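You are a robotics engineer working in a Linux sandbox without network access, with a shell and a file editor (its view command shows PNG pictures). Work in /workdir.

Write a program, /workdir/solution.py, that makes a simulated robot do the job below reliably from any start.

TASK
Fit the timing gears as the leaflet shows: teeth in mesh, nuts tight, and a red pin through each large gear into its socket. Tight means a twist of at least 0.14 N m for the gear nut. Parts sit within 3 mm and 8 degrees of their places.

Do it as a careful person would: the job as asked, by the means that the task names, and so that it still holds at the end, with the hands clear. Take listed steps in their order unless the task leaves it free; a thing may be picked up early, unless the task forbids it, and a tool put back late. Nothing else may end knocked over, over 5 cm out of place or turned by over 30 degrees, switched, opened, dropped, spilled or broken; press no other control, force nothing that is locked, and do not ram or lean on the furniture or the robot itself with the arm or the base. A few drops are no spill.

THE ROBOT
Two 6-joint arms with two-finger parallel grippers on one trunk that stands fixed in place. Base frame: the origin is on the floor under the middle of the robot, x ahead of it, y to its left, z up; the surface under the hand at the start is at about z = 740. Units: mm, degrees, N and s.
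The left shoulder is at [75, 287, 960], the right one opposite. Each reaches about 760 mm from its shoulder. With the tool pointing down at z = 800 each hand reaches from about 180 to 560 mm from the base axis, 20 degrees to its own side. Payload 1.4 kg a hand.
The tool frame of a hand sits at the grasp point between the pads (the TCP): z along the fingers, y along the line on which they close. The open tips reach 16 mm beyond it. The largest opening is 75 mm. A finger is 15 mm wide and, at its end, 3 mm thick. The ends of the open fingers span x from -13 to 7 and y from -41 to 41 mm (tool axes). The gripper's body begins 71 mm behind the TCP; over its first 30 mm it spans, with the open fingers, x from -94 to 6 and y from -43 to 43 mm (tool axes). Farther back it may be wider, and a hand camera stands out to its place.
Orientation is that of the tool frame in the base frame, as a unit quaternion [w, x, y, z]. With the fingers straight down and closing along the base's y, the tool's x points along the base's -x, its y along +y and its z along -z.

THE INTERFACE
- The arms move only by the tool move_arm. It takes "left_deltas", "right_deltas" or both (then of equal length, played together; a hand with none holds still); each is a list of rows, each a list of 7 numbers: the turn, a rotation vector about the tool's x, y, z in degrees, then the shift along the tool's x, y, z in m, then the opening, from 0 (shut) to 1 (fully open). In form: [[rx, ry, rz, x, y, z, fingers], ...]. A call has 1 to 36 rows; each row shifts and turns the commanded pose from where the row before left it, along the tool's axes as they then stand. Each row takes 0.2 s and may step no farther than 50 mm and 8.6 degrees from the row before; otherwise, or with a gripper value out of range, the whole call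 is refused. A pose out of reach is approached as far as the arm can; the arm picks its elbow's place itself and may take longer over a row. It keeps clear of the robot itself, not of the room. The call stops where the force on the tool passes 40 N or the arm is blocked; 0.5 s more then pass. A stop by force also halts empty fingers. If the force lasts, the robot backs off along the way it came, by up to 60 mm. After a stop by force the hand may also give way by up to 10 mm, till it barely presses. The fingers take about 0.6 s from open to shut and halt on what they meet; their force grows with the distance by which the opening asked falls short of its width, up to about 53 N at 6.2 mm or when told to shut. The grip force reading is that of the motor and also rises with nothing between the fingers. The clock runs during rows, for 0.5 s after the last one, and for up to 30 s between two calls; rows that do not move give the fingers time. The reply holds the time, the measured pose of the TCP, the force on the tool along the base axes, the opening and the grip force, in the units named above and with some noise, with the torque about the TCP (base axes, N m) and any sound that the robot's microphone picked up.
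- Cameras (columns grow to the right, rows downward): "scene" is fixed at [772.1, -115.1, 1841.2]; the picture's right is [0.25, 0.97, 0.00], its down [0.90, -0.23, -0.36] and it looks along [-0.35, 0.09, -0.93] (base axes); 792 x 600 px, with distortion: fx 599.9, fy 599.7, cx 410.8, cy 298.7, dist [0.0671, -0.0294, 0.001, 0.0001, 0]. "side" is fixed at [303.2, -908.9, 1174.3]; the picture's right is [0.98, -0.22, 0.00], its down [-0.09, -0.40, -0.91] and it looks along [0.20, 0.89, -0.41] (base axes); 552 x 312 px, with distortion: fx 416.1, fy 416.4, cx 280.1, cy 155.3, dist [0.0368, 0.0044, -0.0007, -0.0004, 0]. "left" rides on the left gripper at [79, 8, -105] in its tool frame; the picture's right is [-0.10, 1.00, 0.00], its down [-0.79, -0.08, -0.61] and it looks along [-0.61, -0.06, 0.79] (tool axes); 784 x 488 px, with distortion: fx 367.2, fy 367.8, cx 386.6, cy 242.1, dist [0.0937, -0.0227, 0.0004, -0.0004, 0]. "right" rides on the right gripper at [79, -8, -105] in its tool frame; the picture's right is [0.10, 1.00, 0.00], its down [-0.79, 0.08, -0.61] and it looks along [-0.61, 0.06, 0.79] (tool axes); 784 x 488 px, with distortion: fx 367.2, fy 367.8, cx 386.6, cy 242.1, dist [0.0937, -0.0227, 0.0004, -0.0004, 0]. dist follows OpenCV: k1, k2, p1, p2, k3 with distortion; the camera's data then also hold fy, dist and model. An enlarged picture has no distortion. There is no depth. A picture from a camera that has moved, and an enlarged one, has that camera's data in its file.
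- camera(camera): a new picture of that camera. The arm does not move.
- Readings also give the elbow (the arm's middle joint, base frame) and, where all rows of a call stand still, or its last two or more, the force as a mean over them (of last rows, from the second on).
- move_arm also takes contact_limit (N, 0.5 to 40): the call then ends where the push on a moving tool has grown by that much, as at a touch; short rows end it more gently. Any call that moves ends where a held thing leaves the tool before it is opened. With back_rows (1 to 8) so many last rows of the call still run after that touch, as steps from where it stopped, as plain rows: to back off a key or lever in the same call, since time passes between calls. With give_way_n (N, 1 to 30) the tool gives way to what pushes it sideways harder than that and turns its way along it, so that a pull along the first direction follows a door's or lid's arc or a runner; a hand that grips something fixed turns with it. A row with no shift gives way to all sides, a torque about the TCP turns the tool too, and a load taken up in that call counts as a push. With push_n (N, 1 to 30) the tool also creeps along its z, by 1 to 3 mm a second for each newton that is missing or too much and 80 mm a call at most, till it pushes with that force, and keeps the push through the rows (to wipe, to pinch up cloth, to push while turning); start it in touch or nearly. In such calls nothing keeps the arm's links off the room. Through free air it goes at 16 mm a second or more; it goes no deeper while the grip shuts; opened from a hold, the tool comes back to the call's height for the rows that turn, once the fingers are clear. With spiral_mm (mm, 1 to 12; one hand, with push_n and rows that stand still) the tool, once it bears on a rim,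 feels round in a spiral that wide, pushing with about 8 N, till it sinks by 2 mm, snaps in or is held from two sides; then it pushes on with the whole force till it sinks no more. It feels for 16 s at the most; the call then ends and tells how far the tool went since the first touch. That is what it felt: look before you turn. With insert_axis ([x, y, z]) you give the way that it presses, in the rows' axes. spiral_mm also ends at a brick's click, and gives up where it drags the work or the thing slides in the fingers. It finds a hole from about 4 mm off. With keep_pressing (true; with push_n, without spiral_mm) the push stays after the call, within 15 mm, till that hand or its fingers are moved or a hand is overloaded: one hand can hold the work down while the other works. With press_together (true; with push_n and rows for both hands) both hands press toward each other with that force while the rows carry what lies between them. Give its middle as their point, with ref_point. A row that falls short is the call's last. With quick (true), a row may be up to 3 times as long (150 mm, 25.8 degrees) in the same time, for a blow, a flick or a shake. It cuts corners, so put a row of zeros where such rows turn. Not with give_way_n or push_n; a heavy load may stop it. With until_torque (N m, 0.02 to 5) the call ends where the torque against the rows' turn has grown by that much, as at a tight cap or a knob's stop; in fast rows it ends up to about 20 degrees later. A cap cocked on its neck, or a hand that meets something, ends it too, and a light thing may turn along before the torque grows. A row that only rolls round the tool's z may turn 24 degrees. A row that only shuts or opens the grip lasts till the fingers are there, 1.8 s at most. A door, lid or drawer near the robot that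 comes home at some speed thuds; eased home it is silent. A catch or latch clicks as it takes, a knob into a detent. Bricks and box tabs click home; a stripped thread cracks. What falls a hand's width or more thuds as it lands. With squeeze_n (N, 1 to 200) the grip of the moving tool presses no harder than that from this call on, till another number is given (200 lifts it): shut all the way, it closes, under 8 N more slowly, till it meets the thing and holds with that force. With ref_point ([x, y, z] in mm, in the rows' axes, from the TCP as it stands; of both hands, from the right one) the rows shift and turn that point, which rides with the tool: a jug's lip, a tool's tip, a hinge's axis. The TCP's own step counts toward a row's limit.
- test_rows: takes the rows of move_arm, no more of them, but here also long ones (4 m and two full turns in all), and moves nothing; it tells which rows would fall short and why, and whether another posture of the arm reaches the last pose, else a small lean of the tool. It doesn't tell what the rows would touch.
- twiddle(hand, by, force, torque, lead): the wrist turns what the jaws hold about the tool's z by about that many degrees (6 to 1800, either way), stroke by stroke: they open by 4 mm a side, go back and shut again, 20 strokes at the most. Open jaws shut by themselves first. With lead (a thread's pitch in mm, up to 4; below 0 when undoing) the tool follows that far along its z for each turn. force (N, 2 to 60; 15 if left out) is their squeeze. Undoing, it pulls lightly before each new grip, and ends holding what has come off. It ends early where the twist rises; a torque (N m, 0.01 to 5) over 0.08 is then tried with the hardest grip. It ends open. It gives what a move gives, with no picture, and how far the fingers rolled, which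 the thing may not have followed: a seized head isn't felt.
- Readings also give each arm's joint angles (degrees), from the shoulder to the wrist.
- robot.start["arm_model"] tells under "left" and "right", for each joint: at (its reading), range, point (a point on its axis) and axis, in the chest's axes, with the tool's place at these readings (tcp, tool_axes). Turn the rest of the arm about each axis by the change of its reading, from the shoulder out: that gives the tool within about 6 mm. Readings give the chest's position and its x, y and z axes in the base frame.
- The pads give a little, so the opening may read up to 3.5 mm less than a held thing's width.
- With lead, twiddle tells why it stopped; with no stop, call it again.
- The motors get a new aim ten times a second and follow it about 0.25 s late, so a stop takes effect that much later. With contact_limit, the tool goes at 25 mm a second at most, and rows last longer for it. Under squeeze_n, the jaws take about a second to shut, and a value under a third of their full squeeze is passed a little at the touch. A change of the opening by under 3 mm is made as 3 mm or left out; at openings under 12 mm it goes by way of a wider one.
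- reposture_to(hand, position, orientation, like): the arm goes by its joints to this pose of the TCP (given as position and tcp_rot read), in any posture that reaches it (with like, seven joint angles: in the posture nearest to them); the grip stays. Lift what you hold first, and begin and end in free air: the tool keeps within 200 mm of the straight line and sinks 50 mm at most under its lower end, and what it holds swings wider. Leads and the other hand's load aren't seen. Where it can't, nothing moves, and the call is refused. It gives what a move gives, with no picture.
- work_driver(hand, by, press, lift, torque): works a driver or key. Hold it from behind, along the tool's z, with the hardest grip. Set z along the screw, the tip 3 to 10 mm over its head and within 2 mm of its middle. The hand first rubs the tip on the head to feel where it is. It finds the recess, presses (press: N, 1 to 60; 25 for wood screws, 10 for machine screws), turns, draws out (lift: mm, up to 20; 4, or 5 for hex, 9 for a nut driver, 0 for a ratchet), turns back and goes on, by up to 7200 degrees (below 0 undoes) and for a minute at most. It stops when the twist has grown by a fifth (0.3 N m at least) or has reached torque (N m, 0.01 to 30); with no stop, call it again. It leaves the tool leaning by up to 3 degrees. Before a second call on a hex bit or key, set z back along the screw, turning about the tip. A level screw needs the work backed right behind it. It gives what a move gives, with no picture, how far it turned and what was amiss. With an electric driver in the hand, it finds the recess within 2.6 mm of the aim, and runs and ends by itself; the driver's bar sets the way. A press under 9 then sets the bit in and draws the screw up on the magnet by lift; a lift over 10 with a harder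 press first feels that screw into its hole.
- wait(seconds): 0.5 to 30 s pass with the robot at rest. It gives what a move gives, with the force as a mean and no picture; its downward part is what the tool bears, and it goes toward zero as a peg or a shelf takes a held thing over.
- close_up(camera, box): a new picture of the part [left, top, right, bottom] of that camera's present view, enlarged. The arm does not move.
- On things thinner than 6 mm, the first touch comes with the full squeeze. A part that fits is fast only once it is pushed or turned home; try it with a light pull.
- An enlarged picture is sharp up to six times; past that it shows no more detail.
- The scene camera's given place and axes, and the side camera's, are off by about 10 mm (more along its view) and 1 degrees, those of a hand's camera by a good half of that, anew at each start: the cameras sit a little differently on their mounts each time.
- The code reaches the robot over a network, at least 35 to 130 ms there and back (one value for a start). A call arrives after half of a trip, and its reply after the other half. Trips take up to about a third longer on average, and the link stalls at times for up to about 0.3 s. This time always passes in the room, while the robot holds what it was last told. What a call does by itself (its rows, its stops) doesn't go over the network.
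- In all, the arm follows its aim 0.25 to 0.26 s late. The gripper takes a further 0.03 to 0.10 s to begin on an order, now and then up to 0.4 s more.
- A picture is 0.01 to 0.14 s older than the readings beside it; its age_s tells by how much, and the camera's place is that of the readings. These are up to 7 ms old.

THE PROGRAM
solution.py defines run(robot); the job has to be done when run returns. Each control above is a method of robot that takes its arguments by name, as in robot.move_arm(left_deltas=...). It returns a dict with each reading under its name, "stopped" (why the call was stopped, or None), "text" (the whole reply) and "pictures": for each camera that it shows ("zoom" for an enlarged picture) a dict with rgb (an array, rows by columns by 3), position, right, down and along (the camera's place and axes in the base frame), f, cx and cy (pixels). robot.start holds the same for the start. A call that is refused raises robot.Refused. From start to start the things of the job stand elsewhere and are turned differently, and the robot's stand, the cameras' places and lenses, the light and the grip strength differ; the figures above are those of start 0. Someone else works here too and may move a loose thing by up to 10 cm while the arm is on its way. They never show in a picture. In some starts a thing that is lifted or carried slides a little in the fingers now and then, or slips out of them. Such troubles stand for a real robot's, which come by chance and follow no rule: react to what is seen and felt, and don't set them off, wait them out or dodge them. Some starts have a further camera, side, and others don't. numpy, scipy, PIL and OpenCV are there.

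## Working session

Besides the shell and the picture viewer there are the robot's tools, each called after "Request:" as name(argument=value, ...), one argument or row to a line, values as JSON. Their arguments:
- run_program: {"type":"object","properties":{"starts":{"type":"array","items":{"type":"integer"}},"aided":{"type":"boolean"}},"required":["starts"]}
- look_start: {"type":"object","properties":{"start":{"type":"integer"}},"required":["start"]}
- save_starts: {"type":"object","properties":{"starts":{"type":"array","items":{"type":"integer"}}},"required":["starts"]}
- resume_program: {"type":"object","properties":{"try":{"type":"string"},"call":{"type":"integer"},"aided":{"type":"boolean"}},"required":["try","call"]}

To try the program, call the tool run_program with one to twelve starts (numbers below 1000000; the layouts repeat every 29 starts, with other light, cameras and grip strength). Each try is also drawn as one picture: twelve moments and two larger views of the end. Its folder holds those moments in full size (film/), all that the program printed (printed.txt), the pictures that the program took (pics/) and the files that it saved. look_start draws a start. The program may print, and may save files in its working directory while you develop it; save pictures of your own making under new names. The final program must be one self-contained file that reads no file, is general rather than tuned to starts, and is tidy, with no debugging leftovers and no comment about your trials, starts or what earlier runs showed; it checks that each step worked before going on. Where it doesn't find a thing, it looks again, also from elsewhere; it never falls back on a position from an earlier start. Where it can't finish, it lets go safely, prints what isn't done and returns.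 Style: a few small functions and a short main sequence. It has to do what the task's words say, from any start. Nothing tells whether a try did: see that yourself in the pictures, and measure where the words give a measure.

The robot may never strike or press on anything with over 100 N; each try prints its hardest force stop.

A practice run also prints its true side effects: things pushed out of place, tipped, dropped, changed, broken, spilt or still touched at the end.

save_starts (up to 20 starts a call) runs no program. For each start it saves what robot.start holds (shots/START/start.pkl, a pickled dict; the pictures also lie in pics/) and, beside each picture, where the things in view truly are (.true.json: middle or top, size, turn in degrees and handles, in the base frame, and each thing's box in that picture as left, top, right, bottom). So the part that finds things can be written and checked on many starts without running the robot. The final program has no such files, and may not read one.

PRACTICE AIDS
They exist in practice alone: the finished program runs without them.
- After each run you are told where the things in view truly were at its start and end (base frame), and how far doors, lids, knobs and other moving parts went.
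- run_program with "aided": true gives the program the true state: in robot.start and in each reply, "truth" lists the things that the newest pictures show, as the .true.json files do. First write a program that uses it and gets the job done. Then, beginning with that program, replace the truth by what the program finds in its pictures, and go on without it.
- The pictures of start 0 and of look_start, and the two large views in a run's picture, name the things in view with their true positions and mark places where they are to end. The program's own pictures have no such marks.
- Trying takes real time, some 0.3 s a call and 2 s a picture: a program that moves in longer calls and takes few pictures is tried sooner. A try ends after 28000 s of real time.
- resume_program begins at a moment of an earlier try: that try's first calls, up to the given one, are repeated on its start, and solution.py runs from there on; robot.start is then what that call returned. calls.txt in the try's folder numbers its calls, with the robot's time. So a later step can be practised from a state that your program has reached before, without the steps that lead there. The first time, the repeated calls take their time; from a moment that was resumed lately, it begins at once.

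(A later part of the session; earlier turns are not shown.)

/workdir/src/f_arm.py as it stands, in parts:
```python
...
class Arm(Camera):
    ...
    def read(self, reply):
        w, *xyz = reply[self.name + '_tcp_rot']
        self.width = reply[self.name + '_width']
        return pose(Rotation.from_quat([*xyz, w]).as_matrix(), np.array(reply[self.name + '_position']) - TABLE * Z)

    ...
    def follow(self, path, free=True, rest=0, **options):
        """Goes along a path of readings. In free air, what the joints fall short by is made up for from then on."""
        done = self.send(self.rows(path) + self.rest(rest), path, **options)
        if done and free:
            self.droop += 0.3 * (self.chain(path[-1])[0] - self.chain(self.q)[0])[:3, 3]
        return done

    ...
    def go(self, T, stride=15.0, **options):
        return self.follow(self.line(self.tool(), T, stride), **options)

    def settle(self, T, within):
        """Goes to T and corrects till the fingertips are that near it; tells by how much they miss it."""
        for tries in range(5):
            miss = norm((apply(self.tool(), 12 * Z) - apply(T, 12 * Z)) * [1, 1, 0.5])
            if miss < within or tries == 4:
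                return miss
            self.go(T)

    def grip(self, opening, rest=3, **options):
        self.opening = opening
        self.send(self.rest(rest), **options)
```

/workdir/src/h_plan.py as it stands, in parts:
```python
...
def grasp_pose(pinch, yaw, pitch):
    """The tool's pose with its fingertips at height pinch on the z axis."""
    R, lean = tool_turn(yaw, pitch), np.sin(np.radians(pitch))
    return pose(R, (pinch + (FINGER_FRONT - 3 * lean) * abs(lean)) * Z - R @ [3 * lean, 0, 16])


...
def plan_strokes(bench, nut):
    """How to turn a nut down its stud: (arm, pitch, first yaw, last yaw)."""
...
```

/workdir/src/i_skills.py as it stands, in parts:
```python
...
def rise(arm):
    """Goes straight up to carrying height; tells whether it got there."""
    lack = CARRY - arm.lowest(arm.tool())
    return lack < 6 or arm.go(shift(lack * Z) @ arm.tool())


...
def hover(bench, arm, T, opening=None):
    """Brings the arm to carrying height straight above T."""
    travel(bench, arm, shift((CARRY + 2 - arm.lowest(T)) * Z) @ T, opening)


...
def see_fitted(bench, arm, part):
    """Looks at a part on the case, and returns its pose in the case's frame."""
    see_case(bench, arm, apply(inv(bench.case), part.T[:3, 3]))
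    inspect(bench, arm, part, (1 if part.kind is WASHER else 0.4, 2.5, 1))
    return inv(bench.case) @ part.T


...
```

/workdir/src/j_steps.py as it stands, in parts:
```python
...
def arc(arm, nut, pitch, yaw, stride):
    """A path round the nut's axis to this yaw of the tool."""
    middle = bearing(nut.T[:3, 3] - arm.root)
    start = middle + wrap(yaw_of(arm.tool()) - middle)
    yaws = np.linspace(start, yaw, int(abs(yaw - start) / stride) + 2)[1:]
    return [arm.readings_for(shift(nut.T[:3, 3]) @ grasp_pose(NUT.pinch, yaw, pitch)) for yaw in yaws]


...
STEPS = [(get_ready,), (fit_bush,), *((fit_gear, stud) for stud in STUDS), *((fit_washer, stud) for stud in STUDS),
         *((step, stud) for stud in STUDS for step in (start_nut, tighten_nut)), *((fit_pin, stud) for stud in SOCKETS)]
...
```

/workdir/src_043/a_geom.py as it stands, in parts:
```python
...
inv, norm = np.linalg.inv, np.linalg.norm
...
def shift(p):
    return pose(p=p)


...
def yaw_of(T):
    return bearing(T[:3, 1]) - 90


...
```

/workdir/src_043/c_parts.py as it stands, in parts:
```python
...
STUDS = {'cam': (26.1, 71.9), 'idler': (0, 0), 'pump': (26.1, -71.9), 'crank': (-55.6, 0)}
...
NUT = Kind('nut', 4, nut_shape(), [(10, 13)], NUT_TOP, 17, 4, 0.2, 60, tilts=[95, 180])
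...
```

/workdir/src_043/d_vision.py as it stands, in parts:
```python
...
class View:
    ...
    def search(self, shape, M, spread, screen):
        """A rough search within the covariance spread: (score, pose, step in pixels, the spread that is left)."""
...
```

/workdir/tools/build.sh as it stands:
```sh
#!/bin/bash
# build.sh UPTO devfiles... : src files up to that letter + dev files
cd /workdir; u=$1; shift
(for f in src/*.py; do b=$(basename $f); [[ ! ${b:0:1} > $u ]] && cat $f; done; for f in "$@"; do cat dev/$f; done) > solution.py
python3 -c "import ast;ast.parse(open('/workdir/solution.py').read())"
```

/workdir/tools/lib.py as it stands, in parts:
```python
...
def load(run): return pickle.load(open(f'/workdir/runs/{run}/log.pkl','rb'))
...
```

```bash
cd /workdir && cat src/h_plan.py; cat tools/nutstat.py; cat dev/wrap.py
```

```text
# ---------------------------------------------------------------- planning

CARRY = 78.0  # the height at which what hangs lowest clears the studs and the standing pins
PITCHES = [-40, -25, -12, 0, 8, 16, 24, 30, 35, 40, 44, 48, 51, 53, 55, 57, 59, 61]
OPEN_TO_TAKE, OPEN_TO_LEAVE = 14, 7
PARK = np.array([-70.0, -25, 100, 70, 90, 0])


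def grasp_pose(pinch, yaw, pitch):
    """The tool's pose with its fingertips at height pinch on the z axis."""
    R, lean = tool_turn(yaw, pitch), np.sin(np.radians(pitch))
    return pose(R, (pinch + (FINGER_FRONT - 3 * lean) * abs(lean)) * Z - R @ [3 * lean, 0, 16])


def grasps_for(kind, T, floor=0.0):
    """The tool poses, in its frame, that grip a part which lies at T over a floor, and what speaks against each."""
    if lies(T):
        level = inv(T) @ upright(apply(T, (kind.pinch + 2) * Z), bearing(T[:3, 2]))
        frames = [level @ pose(rot(X, lean)) @ shift(abs(lean) / 8 * Z) for lean in range(-20, 21, 5)]
        yaws, pinch, highest = (0, 180), -4.5, -2
    else:
        frames = [np.eye(4) if tilt_of(T) < 90 else pose(rot(X, 180), kind.height * Z)]
        yaws, pinch, highest = range(0, 360, 10), kind.pinch, max(kind.height - 3, 1)
    grasps, faults = [], []
    for frame, yaw, pitch in itertools.product(frames, yaws, PITCHES):
        height = max(pinch, max(floor + 0.5, 2.4 * (pitch - 53)) - (T @ frame)[2, 3])  # keeps the camera off the table
        if height <= highest:
            grasps.append(frame @ grasp_pose(height, yaw, pitch))
            faults.append((np.degrees((T @ grasps[-1])[2, 1]) / 5) ** 2)
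            if kind is NUT and tilt_of(T) < 60:  # it is gripped by its flats
                faults[-1] += min((wrap(yaw, NUT.period) / 5) ** 2, 16)
            if kind is WASHER and height < 0:  # the corners of the block under it would be pinched too
                faults[-1] += 20 * np.exp(-((abs(wrap(yaw, 180)) - 64) / 11) ** 2)
    return np.reshape(grasps, (-1, 4, 4)), np.array(faults)


def slant(grasps):
    """What speaks against pushing an upright part in with these grasps."""
    return np.minimum((180 - tilt_of(grasps)) / 26, 2.4) ** 4


def strain(arm, T):
    """How awkward tool poses are for the arm; infinite where its joints can't take them or the table is in the way."""
    q = arm.rough_readings(T)
    spare = np.minimum(q - LIMITS[0], LIMITS[1] - q).min(-1)
    bend = q[..., 2] - STRAIGHT + min(arm.x[ZERO][2], 0)
    cost = (q[..., 5] / 60) ** 2 + ((q[..., 4] - 90) / 40) ** 2 + ((180 - tilt_of(T)) / 24) ** 2
    cost += 30 / np.maximum(spare, 3) + (42 / np.maximum(bend, 11)) ** 4
    lowest = (T[..., 2, :] @ HAND_PROFILE.T).min(-1)
    return np.where((spare < 3) | (bend < 11) | (lowest < -1), np.inf, cost)


def effort(arm, places, grasps):
    """The strain of coming straight down to a part at each of the places, with each of the grasps."""
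    raised = places.copy()
    raised[..., 2, 3] = CARRY + 3
    return np.maximum(*(strain(arm, T[..., None, :, :] @ grasps) for T in (places, raised)))


def clear_of_body(arm, q):
    """How far the hand, at these readings, keeps from the robot's beam and from the arm's own base."""
    points = apply(arm.chain(q)[0], [(-36, 0, -40), (79, 0, -105), (0, 0, 0)]) * [1, arm.side, 1]
    return min(*norm(np.maximum(points - BEAM, 0), axis=1) - (88, 44, 43), norm(points[1] - (60, 300, 208)) - 100)


def route(arm, goal):
    """A path to these readings that doesn't sink on the way, and turns round the base with the hand drawn in."""
    ends = arm.q, goal
    floor = min(arm.lowest(arm.chain(q)[0]) for q in ends)
    drawn_in = min(ends, key=lambda q: norm(arm.chain(q)[0][:2, 3] - arm.root[:2]))
    for postures in [drawn_in] * int(abs(goal[0] - arm.q[0]) > 10), [PARK]:
        stops = [arm.q, *(np.r_[q[0], posture[1:]] for posture in postures for q in ends), goal]
        poses = [arm.chain(q)[0] for a, b in zip(stops, stops[1:]) for q in arm.sweep(a, b)]
        path = [np.clip(arm.solve(shift(max(floor - arm.lowest(T), 0) * Z) @ T), *LIMITS) for T in poses]
        if min(clear_of_body(arm, q) for q in path) > 0:
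            break
    return path


class Room:
    """The room round a hand at this opening, which may touch one part, and reach down beside a washer's block."""

    def __init__(self, bench, arm, opening, part=None):
        fingers = [np.linspace(block[:4], block[4:], 5).reshape(-1, 3) for block in finger_blocks(opening)]
        body = list(itertools.product(np.linspace(-94, 6, 6), np.linspace(-43, 43, 5), (-71, -101)))
        camera = apply(arm.mount, list(itertools.product((-12, 0, 12), (-12, 0, 12), (-23, -11, 1))))
        self.fingers = np.vstack(fingers + [(rim[::4] + rim[3::4]) / 2 for rim in fingers])
        self.arm, self.body = arm, np.vstack([body, camera])
        clutter = [ring for ring in bench.clutter if ring[5] > 16 or not part or part.kind is not WASHER]
        self.rings = np.reshape(bench.rings(part) + bench.tray() + clutter, (-1, 6))

    def crowding(self, T):
        """How near the hand at T comes to other things, the table and the robot; infinite where it is too near."""
        fingers, body, rings = apply(T, self.fingers), apply(T, self.body), self.rings
        points, room = np.vstack([fingers, body]), min(10, body[:, 2].min() + 4.5)
        if T[0, 3] < 400:
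            readings = self.arm.rough_readings(np.array([T, shift(CARRY * Z) @ T]))
            room = min(room, *(clear_of_body(self.arm, q) for q in readings))
        near = (rings[:, 5] > points[:, 2].min() - 10) & (norm(rings[:, :2] - T[:2, 3], axis=1) < rings[:, 3] + 170)
        x, y, _, radius, _, top = rings[near].T
        beside = np.hypot(points[:, :1] - x, points[:, 1:2] - y) - radius
        room = np.maximum(beside, points[:, 2:] - top).min(initial=room)
        return np.inf if room < 1.5 or fingers[:, 2].min() < -1 else 20 / room - 2


def best_goal(bench, arm, part, grasps, goals, costs=0):
    """The best (cost, grasp, goal) to put a part down with, given what each goal and grasp cost beforehand."""
    room = Room(bench, arm, part.kind.width + OPEN_TO_LEAVE, part)
    costs, best = costs + effort(arm, goals, grasps), (np.inf, None, None)
    ranks = np.unique(np.geomspace(1, np.isfinite(costs).sum() + 1.0, 4000).astype(int))[:-1] - 1
    for index in np.argsort(costs, None)[ranks]:  # all of the cheap ones, and a sample of the others
        goal, grasp = divmod(index, len(grasps))
        if costs[goal, grasp] >= best[0]:
            break
        cost = costs[goal, grasp] + room.crowding(goals[goal] @ grasps[grasp])
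        if cost < best[0]:
            best = cost, grasps[grasp], goals[goal]
    return best


def grip_costs(bench, arm, part):
    """The grasps with which an arm can take a part, and what each of them costs."""
    grasps, faults = grasps_for(part.kind, part.T, part.T[2, 3] * (gap(part.middle(), bench.tray()) < 0))
    faults += bench.setbacks * np.random.default_rng(bench.setbacks).uniform(0, 3, len(faults))  # try another way
    costs, room = faults + effort(arm, part.T, grasps), Room(bench, arm, part.kind.width + OPEN_TO_TAKE, part)
    for k in np.flatnonzero(costs < np.inf):
        costs[k] += room.crowding(part.T @ grasps[k])
    return grasps[costs < np.inf], costs[costs < np.inf]


def best_move(bench, part, goals, later=None):
    """The best (cost, grasp, goal, arm) to take a part to a goal with, given what each goal costs later on."""
    moves = []
    for arm in bench.arms:
        grasps, costs = grip_costs(bench, arm, part)
        moves.append((*best_goal(bench, arm, part, grasps, goals, costs + (slant(grasps) if later is None else later)),
                      arm))
    return min(moves, key=lambda move: move[0])


def stance_of(kind, T, raised=0):
    """The pose on the table's origin of a part that is held or lies like T, raised by an angle toward upright."""
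    tilt = min([0, *kind.tilts], key=lambda tilt: abs(tilt - tilt_of(T)))
    return kind.stance(tilt - raised, -bearing(-T[2, :2])) if tilt else np.eye(4)


def resting_poses(bench, part, stance):
    """Poses in which the part could rest on a free place of the table, turned every way."""
    reach = max(part.kind.radius, part.kind.height / 2)
    free = (bench.places[:, 2] > reach + 20) & (gap(bench.places, bench.rings(part)) > reach + 30)
    places = bench.places[free & (norm(bench.places[:, :2] - (400, 0), np.inf, 1) < 400)]
    poses = [upright((x, y, 0), yaw) @ stance for x, y, _ in places for yaw in range(0, 360, 45)]
    return np.reshape(poses, (-1, 4, 4))


def best_stop(bench, part, goals):
    """The best (cost, grasp, stop, arm) to take a part to a place on the table, on its way to one of the goals."""
    stance = stance_of(part.kind, part.T)
    stops, (grasps, faults) = resting_poses(bench, part, stance), grasps_for(part.kind, stance)
    faults += slant(grasps)
    later = [effort(arm, stops, grasps) + faults + effort(arm, goals, grasps).min(0) for arm in bench.arms]
    return best_move(bench, part, stops, np.min(later, (0, 2))[:, None] + 3)


def plan_move(bench, part, goals):
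    """How to take a part to a goal, or first to a place from where that is easier: (arm, grasp, goal, direct)."""
    cost, grasp, goal, arm = best_move(bench, part, goals)
    if cost > 14:
        total, first_grasp, stop, first_arm = best_stop(bench, part, goals)
        if total < cost and best_move(bench, Part(part.kind, stop), goals)[0] <= cost - 6:
            return first_arm, first_grasp, stop, False
    if cost == np.inf:
        raise Trouble(f'no hand can take the {part.kind.name} to its place')
    return arm, grasp, goal, True


def reach_cost(bench, part):
    return min(grip_costs(bench, arm, part)[1].min(initial=np.inf) for arm in bench.arms)


def plan_drawing(bench, part):
    """How to draw a part nearer that is too far off for a grip: (arm, the tool's pose from its middle, the way)."""
    middle = part.middle()
    arm = min(bench.arms, key=lambda arm: norm(middle - arm.root))
    if part.kind is PIN or norm(middle - arm.root) < 650 or reach_cost(bench, part) < 80 / (1 + bench.setbacks):
        return None
    room, outward, plans = Room(bench, arm, 0, part), bearing(middle - arm.root), []
    ways = [(way, veer) for veer in (0, -25, 25, -50, 50) for way in [polar(-40, outward + veer)]
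            if gap(middle + np.linspace(way / 3, way, 3), room.rings).min() > part.kind.radius + 2]
    for way, veer in ways:
        later = min(reach_cost(bench, Part(part.kind, shift(way) @ part.T)), 100) / 4 + (veer / 25) ** 2
        for turn, pitch, roll in itertools.product((0, -20, 20), range(52, 73, 4), (-85, 85)):
            R = tool_turn(outward + turn, pitch) @ rot(Z, roll)
            corner = min((R @ (x, y, 16) for x in (FINGER[0][1], FINGER_FRONT) for y in (-3, 3)), key=lambda p: p[2])
            hook = pose(R, polar(part.kind.width / 2 + 4, outward + turn, middle[2] - 2) - corner)
            cost = strain(arm, shift(middle) @ hook) + later
            if cost < np.inf:
                cost += max(room.crowding(shift(middle + k * way) @ hook) for k in (0, 0.5, 1))
                plans.append((cost, hook, way))
    cost, hook, way = min(plans, key=lambda plan: plan[0], default=(np.inf, None, None))
    return (arm, hook, way) if cost < np.inf else None


def plan_strokes(bench, nut):
    """How to turn a nut down its stud: (arm, pitch, first yaw, last yaw)."""
    ends = np.array([shift((*nut.T[:2, 3], z)) for z in (THREAD_START, NUT_SEAT)])
    plans = []
    for arm, pitch in itertools.product(bench.arms, range(0, 50, 5)):
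        yaws, room = bearing(nut.T[:3, 3] - arm.root) + np.arange(-120, 121, 10), Room(bench, arm, 31, nut)
        grasps = np.array([grasp_pose(NUT.pinch, yaw, pitch) for yaw in yaws])
        costs = effort(arm, ends, grasps).max(0)
        for k in np.flatnonzero(costs < np.inf):
            costs[k] += room.crowding(ends[1] @ grasps[k])
        for steps, last in itertools.product((6, 12, 18), range(len(yaws))):
            if last + steps < len(yaws):
                first = last + steps
                plans.append((costs[last:first + 1].max() + 60 / steps, arm, pitch, yaws[first], yaws[last]))
    cost, *plan = min(plans, key=lambda plan: plan[0])
    if cost == np.inf:
        raise Trouble('no hand can turn the nut')
    return plan


def vantage(bench, arm, point, turn, pitch, height):
    """A tool pose, with the fingertips at this height, from which the arm's camera sees a point; or None."""
    room = Room(bench, arm, 75)
    for pitch in range(pitch, 50, 5):
        R = tool_turn(bearing(point - arm.root) + turn, pitch)
        eye, ray = R @ arm.mount[:3, 3], R @ arm.mount[:3, :3] @ [0, -0.27, 1]
        T = pose(R, point + ray * (height - 16 * R[2, 2] + eye[2] - point[2]) / ray[2] - eye)
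        if strain(arm, T) < 8 and room.crowding(T) < 0.1:
            return T
    return None
from lib import *
import re
for run in sys.argv[1:]:
    run=os.path.basename(run); start,L=load(run); lines=open(f'/workdir/runs/{run}/log.txt').read().split('\n')
    marks=[(int(l[1:].split()[0]),l) for l in lines if '=====' in l or 'END' in l]; out=[]
    for (a,l),(b,_) in zip(marks,marks[1:]):
        if 'tighten' not in l: continue
        S=[(n,k,r) for n,(name,_,k,r,_) in enumerate(L[a:b],a+1) if 'until_torque' in k]
        def d(n,k,r):
            side='left' if 'left_deltas' in k else 'right'; s=r['stopped'] or ''; m=re.search(r'by ([\d.]+) N m',r['text'])
            return ('T' if 'torque' in s else 'L' if 'left the' in s else 'F' if 'force' in s else 'B' if s else '-')+('s' if k['until_torque']>0.27 else '')+'%.2f'%abs(r[side+'_ft_torque'][2])
        out.append('%d:'%len(S)+','.join(d(*x) for x in S[-3:]))
    print(run,' | '.join(out))


# ======================= DEV =======================
import pickle, time, os, traceback
np.set_printoptions(suppress=True, precision=2, linewidth=220)
LOG = []; DEV = dict(depth=0, n=0, t=0, bench=None, step=0, fits={})
class Rec:
    def __init__(s, robot): s.r = robot; s.start = robot.start; s.Refused = robot.Refused
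    def __getattr__(s, name):
        if name.startswith('__') or name == 'r': raise AttributeError(name)
        f = getattr(s.r, name)
        def g(**k):
            t = time.time(); r = f(**k); DEV['n'] += 1; s.last = r; DEV['t'] = r.get('t', DEV['t'])
            LOG.append((name, '', k, {**r, 'pictures': {n: {a: b for a, b in p.items() if a != 'rgb'} for n, p in r.get('pictures', {}).items()}}, time.time() - t))
            if name != 'close_up':
                tail = [l for l in r['text'].split('\n') if ':' not in l[:32] or 'sound' in l or 'stopped' in l]
                tail = [l for l in tail if l.strip() and 'joints allow' not in l]
                if tail: say('!!', ' / '.join(tail)[:260])
            return r
        return g
def say(*a):
    with open('log.txt', 'a') as f: print('[%d t%.0f]' % (DEV['n'], DEV['t']), ' ' * DEV['depth'], *a, file=f)
def brief(a):
    if isinstance(a, Part): return a.kind.name + '@' + brief(a.T)
    if isinstance(a, (Camera, Kind)): return a.name
    if isinstance(a, np.ndarray) and a.shape == (4, 4): return '(%.1f %.1f %.1f y%.1f t%.1f)' % (*a[:3, 3], wrap(yaw_of(a)), tilt_of(a))
    if isinstance(a, (float, np.floating)): return '%.2f' % a
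    if isinstance(a, tuple): return '(' + ' '.join(map(brief, a)) + ')'
    if isinstance(a, (str, int, bool, np.bool_)): return str(a)
    return ''
def rel(T): return brief(inv(DEV['bench'].case) @ T)
def traced(name, after=None, before=False):
    f = globals()[name]
    def g(*a, **k):
        if before: say('>', name, *map(brief, a)); DEV['depth'] += 1
        try: r = f(*a, **k)
        except Trouble as e:
            if not hasattr(e, 'told'): e.told = 1; say('TROUBLE in', name, e)
            raise
        finally: DEV['depth'] -= before
        if after: say(name, after(r, *a))
        return r
    g.__name__ = name; globals()[name] = g
def axis(arm, goal):
    H = arm.held(); return 'off %s z %.1f tilt %s yaw %.1f' % ((H - goal)[:2, 3], H[2, 3], np.degrees(H[:2, 2]), wrap(yaw_of(H) - yaw_of(goal)))
traced('inspect', lambda r, b, c, p, s, *g: '%s %s %.2f%s' % (c.name, brief(p), r, ' case:' + rel(p.T) if gap(p.middle(), b.tray()) < 0 else ''))
traced('plan_move', lambda r, b, p, g: '%s pick %s goal %s tool %s direct %s' % (r[0].name, brief(p.T @ r[1]), brief(r[2]), brief(r[2] @ r[1]), r[3]))
traced('plan_strokes', lambda r, *a: brief(tuple(r)))
traced('height_seen', lambda r, b, arm, goal: axis(arm, goal))
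traced('press', lambda r, arm, poses, force=0: '%.1f n%d at %s F %s' % (force, len(poses), rel(arm.held()), arm.robot.last[arm.name + '_wrist_force']))
traced('grasp_part', lambda r, b, arm, p, g: 'width %.1f off %s' % (arm.width, twist(inv(p.T @ g) @ arm.tool())))
traced('stroke', lambda r, arm, nut, *a: '%s %s z %.1f tip %s' % (brief(r), a[3:], nut.T[2, 3], apply(arm.tool(), 16 * Z) - nut.T[:3, 3]))
traced('survey', lambda r, b: 'missing %s clutter %d places %d shades %s' % ([(k.name, b.missing(k)) for k in KINDS if b.missing(k)], len(b.clutter), (b.places[:, 2] > 40).sum(), [round(p.shade, 2) for p in b.parts() if p.kind is LARGE]), True)
traced('see_gears', lambda r, b: 'timing %s' % [round(float(timing_error(b, s)), 1) for s in SOCKETS if s in b.fitted])
traced('calibrate', lambda r, b, a: '%s base %s zero %s mount %s' % (a.name, a.x[BASE], a.x[ZERO], a.x[MOUNT]), True)
traced('plan_drawing', lambda r, *a: brief(r) + str(r and r[2]))
for _n in 'draw_near enter drive_home leave set_down free_hands sits bring look_around time_gears'.split(): traced(_n, None, True)
for _n in 'swing check_grip see_held'.split(): traced(_n)
_locate = Camera.locate
def _locate_told(cam, view, shape, guesses, sigma, rings=(), held=False):
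    before = cam.tool() if isinstance(cam, Arm) else cam.pose(); DEV['best'] = None
    s, T = _locate(cam, view, shape, guesses, sigma, rings, held)
    after = cam.tool() if isinstance(cam, Arm) else cam.pose()
    if shape is CASE: say('case %s %.2f innov %s' % (cam.name, s, (after - before)[:3, 3]))
    elif held: say('held %.2f moved %s' % (s, np.r_[apply(T, shape.points.mean(0)) - apply(guesses[0], shape.points.mean(0)), twist(T @ inv(guesses[0]))[3:]]))
    elif s < GOOD_FIT: say('poor fit %.2f' % s, brief(guesses[0]))
    _, out, screen = DEV['best']; n = DEV['n']; DEV['fits'][n] = DEV['fits'].get(n, 0) + 1
    if os.path.basename(os.path.dirname(os.getcwd())) == 'runs' or os.environ.get('OV'):
        os.makedirs('ov', exist_ok=True)
        im = ((view.rgb / 255.) ** 0.7 * 255).astype(np.uint8); im[view.covered > 0, 2] //= 2
        P, nr = view.outline(shape, out[1], screen)
        if len(P):
            uv = view.pixels(apply(out[1], P)); g, c = view.nearest_edges(uv, nr, 2)
            for u, ok in zip(uv, (abs(g) < 0.9) & (c > 0.5)): cv2.circle(im, tuple(int(a) for a in np.round(u * 16)), 18, (0, 255, 0) if ok else (255, 0, 255), -1, cv2.LINE_AA, 4)
        cv2.putText(im, '%d %.2f' % (n, out[0]), (5, 25), 0, 0.8, (255, 255, 0), 2); cv2.imwrite('ov/%04d_%d.jpg' % (n, DEV['fits'][n]), im[..., ::-1], [1, 80])
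    return s, T
Camera.locate = _locate_told
_fit = View.fit
def _fit_kept(view, shape, M, spread, screen):
    out = _fit(view, shape, M, spread, screen)
    if DEV.get('best') is None or out[0] > DEV['best'][0]: DEV['best'] = out[0], out, screen
    return out
View.fit = _fit_kept
def freeze(b):
    parts = b.parts(); ix = lambda p: None if p is None else parts.index(p)
    return dict(n=DEV['n'], step=DEV['step'], start=DEV['start'], parts=[(p.kind.name, {k: v for k, v in p.__dict__.items() if k != 'kind'}) for p in parts], loose=[ix(p) for p in b.loose], fitted={k: ix(p) for k, p in b.fitted.items()},
                cams=[{k: ix(v) if k == 'part' else v for k, v in c.__dict__.items() if k not in ('robot', 'whole')} for c in (b.scene, *b.arms)], rest={k: v for k, v in b.__dict__.items() if k not in ('scene', 'arms', 'loose', 'fitted')})
def thaw(b, S):
    parts = [Part(next(k for k in KINDS if k.name == n), None) for n, d in S['parts']]
    for p, (n, d) in zip(parts, S['parts']): p.__dict__.update(d)
    b.loose = [parts[k] for k in S['loose']]; b.fitted = {k: parts[v] for k, v in S['fitted'].items()}; b.__dict__.update(S['rest'])
    for c, d in zip((b.scene, *b.arms), S['cams']): c.__dict__.update({k: parts[v] if k == 'part' and v is not None else v for k, v in d.items()})
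_attempt = attempt
def attempt(bench, step, *a):
    S = freeze(bench); S['start'] = None
    pickle.dump(S, open('state_%02d.pkl' % DEV['step'], 'wb')); say('=====', DEV['step'], step.__name__, *map(brief, a), 'real %.0f cpu %.0f' % (time.time() - DEV['t0'], time.process_time())); DEV['step'] += 1
    if step.__name__ in SKIP: return SKIP[step.__name__](bench, *a)
    def counted(*x):
        try: return step(*x)
        except Trouble as e: print('T%d[%d] %s' % (DEV['step'] - 1, DEV['n'], e)); say('FAILED', e); raise
    return _attempt(bench, counted, *a)
SKIP = {}; RESUME = None; LAST = 99
_run, _Bench = run, Bench
def run(robot):
    global STEPS, Bench
    robot = Rec(robot); DEV['t0'] = time.time(); S = None
    if RESUME:
        folder, k = RESUME; S = pickle.load(open('/workdir/runs/%s/state_%02d.pkl' % (folder, k), 'rb')); robot.start = pickle.load(open('/workdir/runs/%s/start.pkl' % folder, 'rb')); DEV['n'], DEV['step'] = S['n'], k
    DEV['start'] = None; pickle.dump(robot.start, open('start.pkl', 'wb'))
    STEPS = STEPS[DEV['step']:LAST]
    def Bench(r):
        DEV['bench'] = b = _Bench(r)
        if S: thaw(b, S)
        return b
    try: _run(robot); say('END'); print('end', DEV['step'], 'calls', DEV['n'], 'real %.0f' % (time.time() - DEV['t0']))
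    except Exception: say(traceback.format_exc()); print(traceback.format_exc()[-500:])
    finally: pickle.dump((robot.start, LOG), open('log.pkl', 'wb'))
```

```bash
cd /workdir/tools && PYTHONPATH=. python3 nutstat.py ../runs/046_start55 ../runs/046_start59 ../runs/043_start60 ../runs/043_start62 ../runs/043_start57; cd ..; grep -h '=====' runs/046_start59/log.txt; grep -n 'TROUBLE\|FAILED\|!!' runs/046_start59/log.txt | grep -v torque | cut -c1-220 | head -40
```

```text
[0 t0]  ===== 0 get_ready real 0 cpu 0
[65 t88]  ===== 1 fit_bush real 71 cpu 9
[116 t154]  ===== 2 fit_gear cam real 131 cpu 11
[184 t233]  ===== 3 fit_gear idler real 204 cpu 16
[245 t298]  ===== 4 fit_gear pump real 284 cpu 19
[332 t420]  ===== 5 fit_gear crank real 383 cpu 25
[411 t495]  ===== 6 fit_washer cam real 460 cpu 33
[450 t543]  ===== 7 fit_washer idler real 523 cpu 36
[484 t584]  ===== 8 fit_washer pump real 560 cpu 37
[518 t622]  ===== 9 fit_washer crank real 601 cpu 38
[553 t659]  ===== 10 start_nut cam real 649 cpu 40
[591 t703]  ===== 11 tighten_nut cam real 707 cpu 41
[724 t1029]  ===== 12 start_nut idler real 1240 cpu 45
[762 t1079]  ===== 13 tighten_nut idler real 1283 cpu 46
[907 t1444]  ===== 14 start_nut pump real 1948 cpu 50
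[982 t1546]  ===== 15 tighten_nut pump real 2063 cpu 54
[1111 t1871]  ===== 16 start_nut crank real 2805 cpu 57
[1143 t1908]  ===== 17 tighten_nut crank real 2851 cpu 58
[1269 t2174]  ===== 18 fit_pin cam real 3451 cpu 61
[1338 t2265]  ===== 19 fit_pin pump real 3535 cpu 68
243:[341 t432]   TROUBLE in inspect the crank gear is not where it should be
244:[341 t432]  FAILED the crank gear is not where it should be
248:[344 t442]   TROUBLE in inspect the crank gear is not where it should beTraceback (most recent call last):
  File "/workdir/tools/nutstat.py", line 1, in <module>
    from lib import *
  File "/workdir/tools/lib.py", line 9, in <module>
    exec(compile(open('/tmp/src_all.py').read(),'/tmp/src_all.py','exec'))
    ~~~~^^^^^^^^^^^^^^^^^^^^^^^^^^^^^^^^^^^^^^^^^^^^^^^^^^^^^^^^^^^^^^^^^^
  File "/tmp/src_all.py", line 4, in <module>
    import cv2
ModuleNotFoundError: No module named 'cv2'
```

```bash
cd /workdir; grep -n 'TROUBLE\|FAILED\|!!' runs/046_start55/log.txt | grep -v torque | cut -c1-220 | head -30
```

```text
(no output)
```

```bash
cd /workdir; for r in 046_start55 046_start59; do echo $r; grep -n 'stroke (\|=====.*\(start_nut\|fit_pin\)' runs/$r/log.txt | grep -v plan_strokes | grep -B3 '=====' | cut -c1-150; done; cat dev/res.py; ls dev tools; python3 - <<'E'
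import json,glob
f=sorted(glob.glob('/workdir/shots/1/**/*.true.json',recursive=True))[0]
print(f); print(open(f).read()[:900])
E
```

```text
046_start55
325:[422 t505]  ===== 10 start_nut cam real 479 cpu 30
--
371:[534 t743]  stroke (180.36 False) () z 47.1 tip [0.28 1.22 5.67]
373:[539 t754]  stroke (35.46 True) () z 46.9 tip [-1.73  0.44  4.52]
377:[547 t763]  stroke (1.35 True) () z 46.5 tip [-0.42  0.68  2.6 ]
380:[551 t766]  ===== 12 start_nut idler real 882 cpu 34
--
427:[662 t1012]  stroke (179.49 False) () z 46.6 tip [-0.13  0.71  2.19]
429:[667 t1022]  stroke (3.24 True) () z 46.6 tip [-1.58 -0.66  2.02]
433:[675 t1031]  stroke (1.61 True) () z 46.6 tip [-0.39  0.19  3.04]
436:[679 t1034]  ===== 14 start_nut pump real 1294 cpu 38
--
482:[793 t1264]  stroke (179.76 False) () z 46.5 tip [ 1.55 -2.79  3.04]
484:[798 t1274]  stroke (31.41 True) () z 46.4 tip [-0.3   0.34  3.47]
488:[806 t1283]  stroke (0.79 True) () z 46.9 tip [ 0.45 -0.46  1.69]
491:[810 t1286]  ===== 16 start_nut crank real 1706 cpu 42
--
540:[928 t1538]  stroke (180.01 False) () z 46.6 tip [-0.43  0.07  3.16]
542:[933 t1549]  stroke (10.41 True) () z 46.6 tip [ 0.3  -0.13  3.45]
546:[941 t1557]  stroke (1.16 True) () z 46.4 tip [-0.65  0.65  2.95]
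549:[945 t1560]  ===== 18 fit_pin cam real 2197 cpu 46
589:[996 t1622]  ===== 19 fit_pin pump real 2290 cpu 48
046_start59
399:[553 t659]  ===== 10 start_nut cam real 649 cpu 40
--
460:[707 t1006]  stroke (120.56 False) () z 46.6 tip [-0.34 -1.33  6.12]
462:[712 t1017]  stroke (12.02 True) () z 46.6 tip [ 1.33 -0.77  7.3 ]
466:[720 t1026]  stroke (2.52 True) () z 46.5 tip [ 1.26 -1.89  8.3 ]
469:[724 t1029]  ===== 12 start_nut idler real 1240 cpu 45
--
529:[887 t1422]  stroke (27.68 False) () z 46.4 tip [-3.18  1.77  5.41]
533:[895 t1432]  stroke (0.30 True) () z 46.5 tip [ 2.19 -1.44  7.33]
537:[903 t1441]  stroke (1.71 True) () z 46.6 tip [ 1.05 -2.38  9.36]
540:[907 t1444]  ===== 14 start_nut pump real 1948 cpu 50
--
614:[1095 t1848]  stroke (119.16 False) () z 46.8 tip [ 1.81 -1.65  8.73]
616:[1100 t1862]  stroke (57.89 True) () z 46.5 tip [ 2.33 -0.7   7.18]
620:[1108 t1869]  stroke (2.57 True) () z 46.3 tip [-0.13 -0.22  5.67]
623:[1111 t1871]  ===== 16 start_nut crank real 2805 cpu 57
--
678:[1252 t2150]  stroke (120.52 False) () z 47.1 tip [ 0.67 -0.07  7.64]
680:[1257 t2162]  stroke (114.75 True) () z 46.6 tip [ 0.11 -0.34  5.47]
684:[1265 t2171]  stroke (4.19 True) () z 46.4 tip [-0.76  0.06  3.91]
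687:[1269 t2174]  ===== 18 fit_pin cam real 3451 cpu 61
734:[1338 t2265]  ===== 19 fit_pin pump real 3535 cpu 68
LAST=1
dev:
base0.py
blind.py
body.py
cam_touch.py
e1.py
e2.py
e3.py
fol.py
kin.py
lag.py
m1.py
m2.py
rec.py
res.py
skip.py
snap.py
softx.py
tip.py
vis0.py
wrap.py
x1.py
x2.py

tools:
ba0.py
ba1.py
ba2.pkl
ba2.py
ba3.py
build.sh
cal1.py
dh.py
ed.py
ex.py
fin1.py
fin2.py
fol.py
lay.py
lead.py
lg.sh
lib.py
mos.py
nutstat.py
parts_fit.py
plan_test.py
refit.py
replay.py
rim.py
rp.py
servo.py
servo2.py
servo3.py
snaps.py
soft.py
st.py
study.py
t.py
t1.py
t2.py
t3.py
tiltstat.py
top.py
top2.py
tv.py
/workdir/shots/1/pics/000_left.true.json
{"time_s": 0.0, "things": [{"name": "idler bush", "centre": [390.0, 215.0, 752.0], "size": [24.0, 24.0, 24.0], "yaw": 129.0, "tilt": 0, "foot_top_z": [740.0, 764.0], "box": [540, 169, 576, 203]}, {"name": "idler gear", "centre": [546.0, 249.0, 752.0], "size": [75.0, 75.0, 24.0], "yaw": -124.0, "tilt": 0, "foot_top_z": [740.0, 764.0], "box": [570, 264, 599, 286]}, {"name": "gear washer", "centre": [515.0, -216.0, 754.0], "size": [28.0, 28.0, 4.0], "yaw": -90.0, "tilt": 0, "foot_top_z": [752.0, 756.0], "box": [174, 313, 201, 331]}, {"name": "crank gear", "centre": [376.0, 67.0, 752.0], "size": [48.0, 47.0, 24.0], "yaw": -105.0, "tilt": 0, "foot_top_z": [740.0, 764.0], "box": [380, 167, 429, 215]}, {"name": "gear washer", "centre": [515.0, -272.0, 754.0], "size": [28.0, 28.0, 4.0], "yaw": -90.0, "tilt": 0, "foot_top_z": [752.0, 756.0], "box": [127, 319, 154, 337]}, {"name": "cam gear", "cen
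```

```bash
cd /workdir; python3 - <<'E'
import pickle
s,L=pickle.load(open('runs/046_start59/log.pkl','rb'))
n=[i for i,l in enumerate(L) if 'until_torque' in l[2]]
for i in n[-2:]:
    print(i+1, L[i][3]['text'][:900]); print()
E
tail -3 runs/046_start55/calls.txt | cut -c1-200; grep -h '=====' runs/046_start55/log.txt
```

```text
1255 t: 2159.8
left_position: [136.9, 516.6, 1098.4]
left_tcp_rot: [0.249, -0.549, 0.779, 0.175]
left_wrist_force: [0.2, -0.6, -0.7]
left_ft_torque: [-0.03, 0.02, 0.01]
left_width: 30.9
left_finger_force: 0.0
left_joint angles: [-70.6, -25.6, 0.0, 100.5, 69.8, 89.7, -0.2]
left_elbow: [29.0, 211.1, 1198.0]
right_position: [467.1, 11.5, 815.5]
right_tcp_rot: [0.172, 0.23, 0.958, -0.003]
right_wrist_force: [0.9, 1.1, 1.8]
right_ft_torque: [0.01, -0.04, -0.07]
right_width: 16.0
right_finger_force: 58.0
right_joint angles: [38.2, 54.0, 0.0, 62.7, 51.0, 105.6, 63.5]
right_elbow: [244.0, -156.0, 1115.1]
right joints allow a turn about the tool's z of: [50.0, -190.0]
chest position: [0.1, 0.1, 959.9]
chest axes: [[1.0, 0.0, 0.0], [0.0, 1.0, 0.0], [0.0, 0.0, 1.0]]
stopped in row 20 (right hand): the torque grew by the amount asked; the commanded pose is now the measured one

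1263 t: 2168.7
left_position: [136.9, 516.6, 1098.4]
left_tcp_rot: [0.249, -0.549, 0.779, 0.175]
left_wrist_force: [-0.3, 0.0, 0.3]
left_ft_torque: [0.01, 0.0, -0.02]
left_width: 30.9
left_finger_force: 0.1
left_joint angles: [-70.6, -25.6, 0.0, 100.5, 69.8, 89.7, -0.2]
left_elbow: [29.0, 211.1, 1198.0]
right_position: [465.0, 6.5, 814.9]
right_tcp_rot: [0.181, -0.251, 0.948, 0.074]
right_wrist_force: [0.5, 1.2, 2.2]
right_ft_torque: [0.04, 0.07, 0.01]
right_width: 16.0
right_finger_force: 58.1
right_joint angles: [36.4, 48.4, 0.0, 74.3, 34.7, 89.7, 6.7]
right_elbow: [235.0, -171.2, 1134.9]
right joints allow a turn about the tool's z of: [110.0, -130.0]
chest position: [0.1, 0.1, 959.9]
chest axes: [[1.0, 0.0, 0.0], [0.0, 1.0, 0.0], [0.0, 0.0, 1.0]]
stopped in row 4 (right hand): the torque grew by the amount asked; the commanded pose is now the measured one

1035 1663.9 s close_up
1036 1671.7 s move_arm
1037 1672.7 s move_arm
[0 t0]  ===== 0 get_ready real 0 cpu 0
[64 t84]  ===== 1 fit_bush real 70 cpu 10
[105 t135]  ===== 2 fit_gear cam real 115 cpu 12
[148 t178]  ===== 3 fit_gear idler real 156 cpu 14
[201 t232]  ===== 4 fit_gear pump real 224 cpu 17
[246 t288]  ===== 5 fit_gear crank real 277 cpu 20
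[295 t344]  ===== 6 fit_washer cam real 328 cpu 22
[328 t393]  ===== 7 fit_washer idler real 368 cpu 24
[360 t434]  ===== 8 fit_washer pump real 405 cpu 26
[391 t470]  ===== 9 fit_washer crank real 442 cpu 28
[422 t505]  ===== 10 start_nut cam real 479 cpu 30
[456 t554]  ===== 11 tighten_nut cam real 521 cpu 32
[551 t766]  ===== 12 start_nut idler real 882 cpu 34
[582 t807]  ===== 13 tighten_nut idler real 917 cpu 36
[679 t1034]  ===== 14 start_nut pump real 1294 cpu 38
[715 t1081]  ===== 15 tighten_nut pump real 1339 cpu 40
[810 t1286]  ===== 16 start_nut crank real 1706 cpu 42
[848 t1332]  ===== 17 tighten_nut crank real 1752 cpu 44
[945 t1560]  ===== 18 fit_pin cam real 2197 cpu 46
[996 t1622]  ===== 19 fit_pin pump real 2290 cpu 48
```

```bash
cd /workdir; python3 - <<'E'
import re,glob,numpy as np
for f in sorted(glob.glob('runs/043_*/log.txt'))+sorted(glob.glob('runs/046_*/log.txt')):
    rows=[]
    for l in open(f):
        m=re.search(r' stroke \(([-\d.]+) (\w+)\).*tip \[(.*)\]',l)
        if m: rows.append((float(m[1]),m[2]=='True',*map(float,m[3].split())))
    if not rows: continue
    R=np.array(rows); a=R[:,1]==0
    print(f.split('/')[1],len(R),'free z %.1f±%.1f max %.1f'%(R[a,4].mean(),R[a,4].std(),R[a,4].max()),' stops z',np.round(R[~a,4],1), 'xy',np.round(np.hypot(R[~a,2],R[~a,3]).max(),1))
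E
sed -n 505,540p runs/046_start59/log.txt | cut -c1-170
```

```text
043_start50 80 free z 6.4±2.4 max 17.4  stops z [ 9.1 10.6  7.  10.2  9.2  4.  10.1 12.1  9.6] xy 6.4
043_start52 79 free z 5.7±1.8 max 10.1  stops z [11.2 14.2  8.2  8.6  7.1 10.1  5.7  4. ] xy 4.3
043_start54 55 free z 4.5±0.8 max 6.3  stops z [2.9 5.2 3.8 1.8 4.8 5.4 4.1 5.6] xy 2.4
043_start56 69 free z 3.8±1.8 max 8.8  stops z [ 6.7  4.5  6.8 13.3  2.1  8.1  8.9  1.8 -0.5] xy 7.3
043_start57 78 free z 6.4±2.2 max 12.3  stops z [ 5.   4.9  7.3  6.2 10.5 10.7  5.4  3.9  2.7] xy 6.1
043_start60 94 free z 6.4±1.7 max 8.8  stops z [3.6 7.7 5.3 7.4 6.2 6.9 7.1 5.  7.4] xy 6.5
043_start62 139 free z 7.2±1.6 max 13.9  stops z [ 4.8  4.1  4.4  8.6  6.7  5.8 10.9  9.2  9.  12.9 10.4] xy 4.6
043_start63 60 free z 2.8±1.2 max 5.8  stops z [4.9 1.3 3.4 5.9 2.9 4.  3.2 1.3 3.  3.9] xy 6.7
043_start64 58 free z 4.3±1.3 max 8.4  stops z [2.6 1.3 2.3 4.3 7.8 9.4 9.1 3.6 6.9] xy 5.4
043_start76 61 free z 4.8±1.4 max 7.7  stops z [3.1 2.5 3.2 3.1 2.7 2.8 3.2 4.8] xy 3.8
046_start55 56 free z 3.8±1.0 max 5.8  stops z [4.5 2.6 2.  3.  3.5 1.7 3.4 3. ] xy 1.8
046_start59 80 free z 6.6±1.6 max 10.1  stops z [7.3 8.3 3.5 7.3 9.4 7.2 5.7 5.5 3.9] xy 3.5
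[807 t1195]  stroke (120.52 False) () z 52.5 tip [-1.36 -3.67  5.34]
[812 t1212]  stroke (119.53 False) () z 52.0 tip [-0.79 -3.22  5.55]
[814 t1213]  case left 0.75 innov [ 0.24  0.6  -0.17]
[815 t1213]  inspect left nut@(537.6 -2.1 52.0 y-97.4 t0.2) 0.79 case:(0.0 0.0 52.0 y-97.3 t0.2)
[820 t1230]  stroke (119.78 False) () z 51.5 tip [-0.38 -2.51  5.5 ]
[825 t1249]  stroke (120.30 False) () z 51.0 tip [ 0.76 -3.12  6.46]
[830 t1265]  stroke (119.80 False) () z 50.5 tip [-2.08 -3.05  5.94]
[832 t1266]  case left 0.72 innov [ 0.44  0.92 -0.09]
[833 t1266]  inspect left nut@(537.7 -2.1 50.5 y-97.3 t0.1) 0.71 case:(0.1 0.0 50.5 y-97.2 t0.1)
[838 t1283]  stroke (119.94 False) () z 50.0 tip [-1.33 -1.86  5.55]
[843 t1300]  stroke (120.24 False) () z 49.5 tip [-0.54 -2.26  4.85]
[848 t1318]  stroke (120.02 False) () z 49.0 tip [ 0.85 -3.24  7.03]
[850 t1319]  case left 0.70 innov [ 0.32  0.35 -0.04]
[851 t1319]  inspect left nut@(537.7 -2.0 49.0 y-96.6 t0.3) 0.71 case:(0.1 0.1 49.0 y-96.5 t0.3)
[856 t1336]  stroke (120.81 False) () z 48.5 tip [-0.16 -3.11  7.21]
[861 t1355]  stroke (119.61 False) () z 48.0 tip [-0.38 -3.43  6.26]
[866 t1372]  stroke (120.20 False) () z 47.5 tip [-0.24 -3.5   7.33]
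[868 t1374]  case left 0.72 innov [ 0.15  0.17 -0.09]
[869 t1374]  inspect left nut@(537.7 -2.0 47.5 y-97.1 t0.2) 0.76 case:(0.1 0.1 47.5 y-97.0 t0.2)
[874 t1391]  stroke (119.88 False) () z 47.0 tip [-0.55 -2.56  5.28]
[877 t1406]  !! stopped in row 24 (left hand): the torque grew by the amount asked; the commanded pose is now the measured one
[879 t1408]  stroke (115.21 True) () z 46.5 tip [-1.6  -3.06  3.46]
[881 t1410]  case left 0.71 innov [ 0.18  0.46 -0.26]
[882 t1410]  inspect left nut@(537.7 -2.2 46.5 y28.1 t0.2) 0.76 case:(0.1 -0.1 46.5 y28.2 t0.2)
[887 t1422]  stroke (27.68 False) () z 46.4 tip [-3.18  1.77  5.41]
[889 t1423]  case left 0.75 innov [ 0.25  0.86 -0.64]
[890 t1423]  inspect left nut@(537.6 -2.0 46.5 y16.0 t0.4) 0.81 case:(-0.0 0.1 46.5 y16.1 t0.4)
[893 t1430]  !! stopped in row 3 (left hand): the torque grew by the amount asked; the commanded pose is now the measured one
[895 t1432]  stroke (0.30 True) () z 46.5 tip [ 2.19 -1.44  7.33]
[897 t1433]  case left 0.66 innov [ 0.59  1.55 -0.66]
[898 t1433]  inspect left nut@(537.6 -2.1 46.6 y15.2 t0.0) 0.76 case:(-0.0 -0.0 46.6 y15.3 t0.0)
[901 t1439]  !! stopped in row 3 (left hand): the torque grew by the amount asked; the commanded pose is now the measured one
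[903 t1441]  stroke (1.71 True) () z 46.6 tip [ 1.05 -2.38  9.36]
[905 t1442]  case left 0.75 innov [-0.01  1.17 -0.87]
[906 t1442]  inspect left nut@(537.7 -2.1 46.4 y15.1 t0.0) 0.83 case:(0.1 0.1 46.4 y15.2 t0.0)
[907 t1444]  ===== 14 start_nut pump real 1948 cpu 50
```

```bash
cd /workdir; cat > dev/nutcheck.py <<'E'
RESUME = ('046_start55', 19)
def true_nut(arm, nut):
    r = arm.robot.camera(camera=arm.name)
    things = r.get('truth', [])
    if isinstance(things, dict): things = things.get('things', sum((v if isinstance(v, list) else v.get('things', []) for v in things.values() if isinstance(v, (list, dict))), []))
    c = [t for t in things if 'nut' in t['name']]
    if not c: return None
    t = min(c, key=lambda t: norm(np.array(t['centre'][:2]) - nut.T[:2, 3]))
    return t['yaw'], t['centre']
def test_nut(bench, stud):
    nut = bench.fitted[f'{stud} nut']
    arm, pitch, first, last = plan_strokes(bench, nut)
    mid = (first + last) / 2
    hover(bench, arm, shift(nut.T[:3, 3]) @ grasp_pose(NUT.pinch, mid, pitch), 31)
    see_fitted(bench, arm, nut)
    start = mid + 30 - (mid + 30 - yaw_of(nut.T)) % 60
    arm.go(shift(nut.T[:3, 3]) @ grasp_pose(NUT.pinch, start, pitch), 8)
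    out = [stud, 'yaw0', true_nut(arm, nut)]
    for way, torque in (-1, 0.14), (1, 0.14), (1, 0.2):
        see_fitted(bench, arm, nut)
        start = mid + 30 - (mid + 30 - yaw_of(nut.T)) % 60
        arm.follow(arc(arm, nut, pitch, start, 7.5))
        arm.settle(shift(nut.T[:3, 3]) @ grasp_pose(NUT.pinch, start, pitch), 1.0)
        arm.grip(0)
        arm.follow(arc(arm, nut, pitch, start + 20 * way, 1.0), free=False, until_torque=torque)
        stop = 'torque' in arm.stopped
        arm.follow([arm.q], free=False); arm.grip(31)
        out += ['| %s %.2f stop=%s yaw' % ('cw' if way < 0 else 'ccw', torque, stop), (true_nut(arm, nut) or [None])[0]]
    print(*out)
    rise(arm)
STEPS += [(test_nut, stud) for stud in STUDS]
E
tools/build.sh z wrap.py nutcheck.py; grep -n "^996 \|^997 " runs/046_start55/calls.txt
```

```text
996:996 1622.3 s close_up
997:997 1629.3 s move_arm
```

Request:
resume_program(
  try="046_start55",
  call=996,
  aided=true,
)

```text
start 55: the program ran to its end; ended at 1804 s after 186 calls; force stops 0; side effects: none; picture: runs/047_start55/film.png
truly, at the start (base frame, mm): idler bush middle [327.0, 294.0, 752.0], turned 44.0 degrees; idler gear middle [479.0, 418.0, 752.0], turned -151.0 degrees; gear washer middle [365.0, -166.0, 754.0], turned -90.0 degrees; crank gear middle [468.0, 291.0, 752.0], turned -142.0 degrees; gear washer middle [365.0, -222.0, 754.0], turned -90.0 degrees; cam gear middle [206.0, 115.0, 752.0], turned 170.0 degrees; gear washer middle [365.0, -278.0, 754.0], turned -90.0 degrees; pump gear middle [221.0, -256.0, 752.0], turned -4.0 degrees; gear washer middle [364.0, -340.0, 754.0], turned -89.0 degrees; timing pin middle [418.0, -300.0, 766.0], turned 62.0 degrees; timing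 pin middle [430.0, -117.0, 766.0], turned 72.0 degrees; gear nut middle [246.0, -348.0, 746.0], turned -139.0 degrees; gear nut middle [607.0, -316.0, 746.0], turned -46.0 degrees; gear nut middle [277.0, -163.0, 746.0], turned -123.0 degrees; gear nut middle [514.0, -244.0, 746.0], turned 149.0 degrees; timing case middle [375.0, 52.0, 771.0], turned -90.0 degrees
truly, at the end (base frame, mm): idler bush middle [379.0, 50.0, 770.0], turned 1.0 degrees; idler gear middle [379.0, 50.0, 770.0], turned 143.0 degrees; gear washer middle [406.0, 122.0, 784.0], turned -42.0 degrees; crank gear middle [324.0, 50.0, 770.0], turned -159.0 degrees; gear washer middle [379.0, 50.0, 784.0], turned -40.0 degrees; cam gear middle [406.0, 122.0, 770.0], turned 65.0 degrees; gear washer middle [405.0, -23.0, 784.0], turned -51.0 degrees; pump gear middle [405.0, -23.0, 770.0], turned -71.0 degrees; gear washer middle [324.0, 50.0, 784.0], turned -41.0 degrees; timing pin middle [414.0, -48.0, 774.0], turned 163.0 degrees; timing pin middle [417.0, 146.0, 774.0], turned 102.0 degrees; gear nut middle [324.0, 50.0, 793.0], turned 0.0 degrees; gear nut middle [405.0, -22.0, 793.0], turned 2.0 degrees; gear nut middle [406.0, 122.0, 793.0], turned -69.0 degrees; gear nut middle [379.0, 50.0, 793.0], turned -167.0 degrees
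cam yaw0 (-69.0, [406.0, 122.0, 793.0]) | cw 0.14 stop=True yaw -69.0 | ccw 0.14 stop=True yaw -69.0 | ccw 0.20 stop=True yaw -69.0
idler yaw0 (-167.0, [379.0, 50.0, 793.0]) | cw 0.14 stop=True yaw -167.0 | ccw 0.14 stop=True yaw -167.0 | ccw 0.20 stop=True yaw -167.0
pump yaw0 (2.0, [405.0, -22.0, 793.0]) | cw 0.14 stop=True yaw 2.0 | ccw 0.14 stop=True yaw 2.0 | ccw 0.20 stop=True yaw 2.0
crank yaw0 (0.0, [324.0, 50.0, 793.0]) | cw 0.14 stop=True yaw 0.0 | ccw 0.14 stop=True yaw 0.0 | ccw 0.20 stop=True yaw 0.0
end 24 calls 1182 real 303
```

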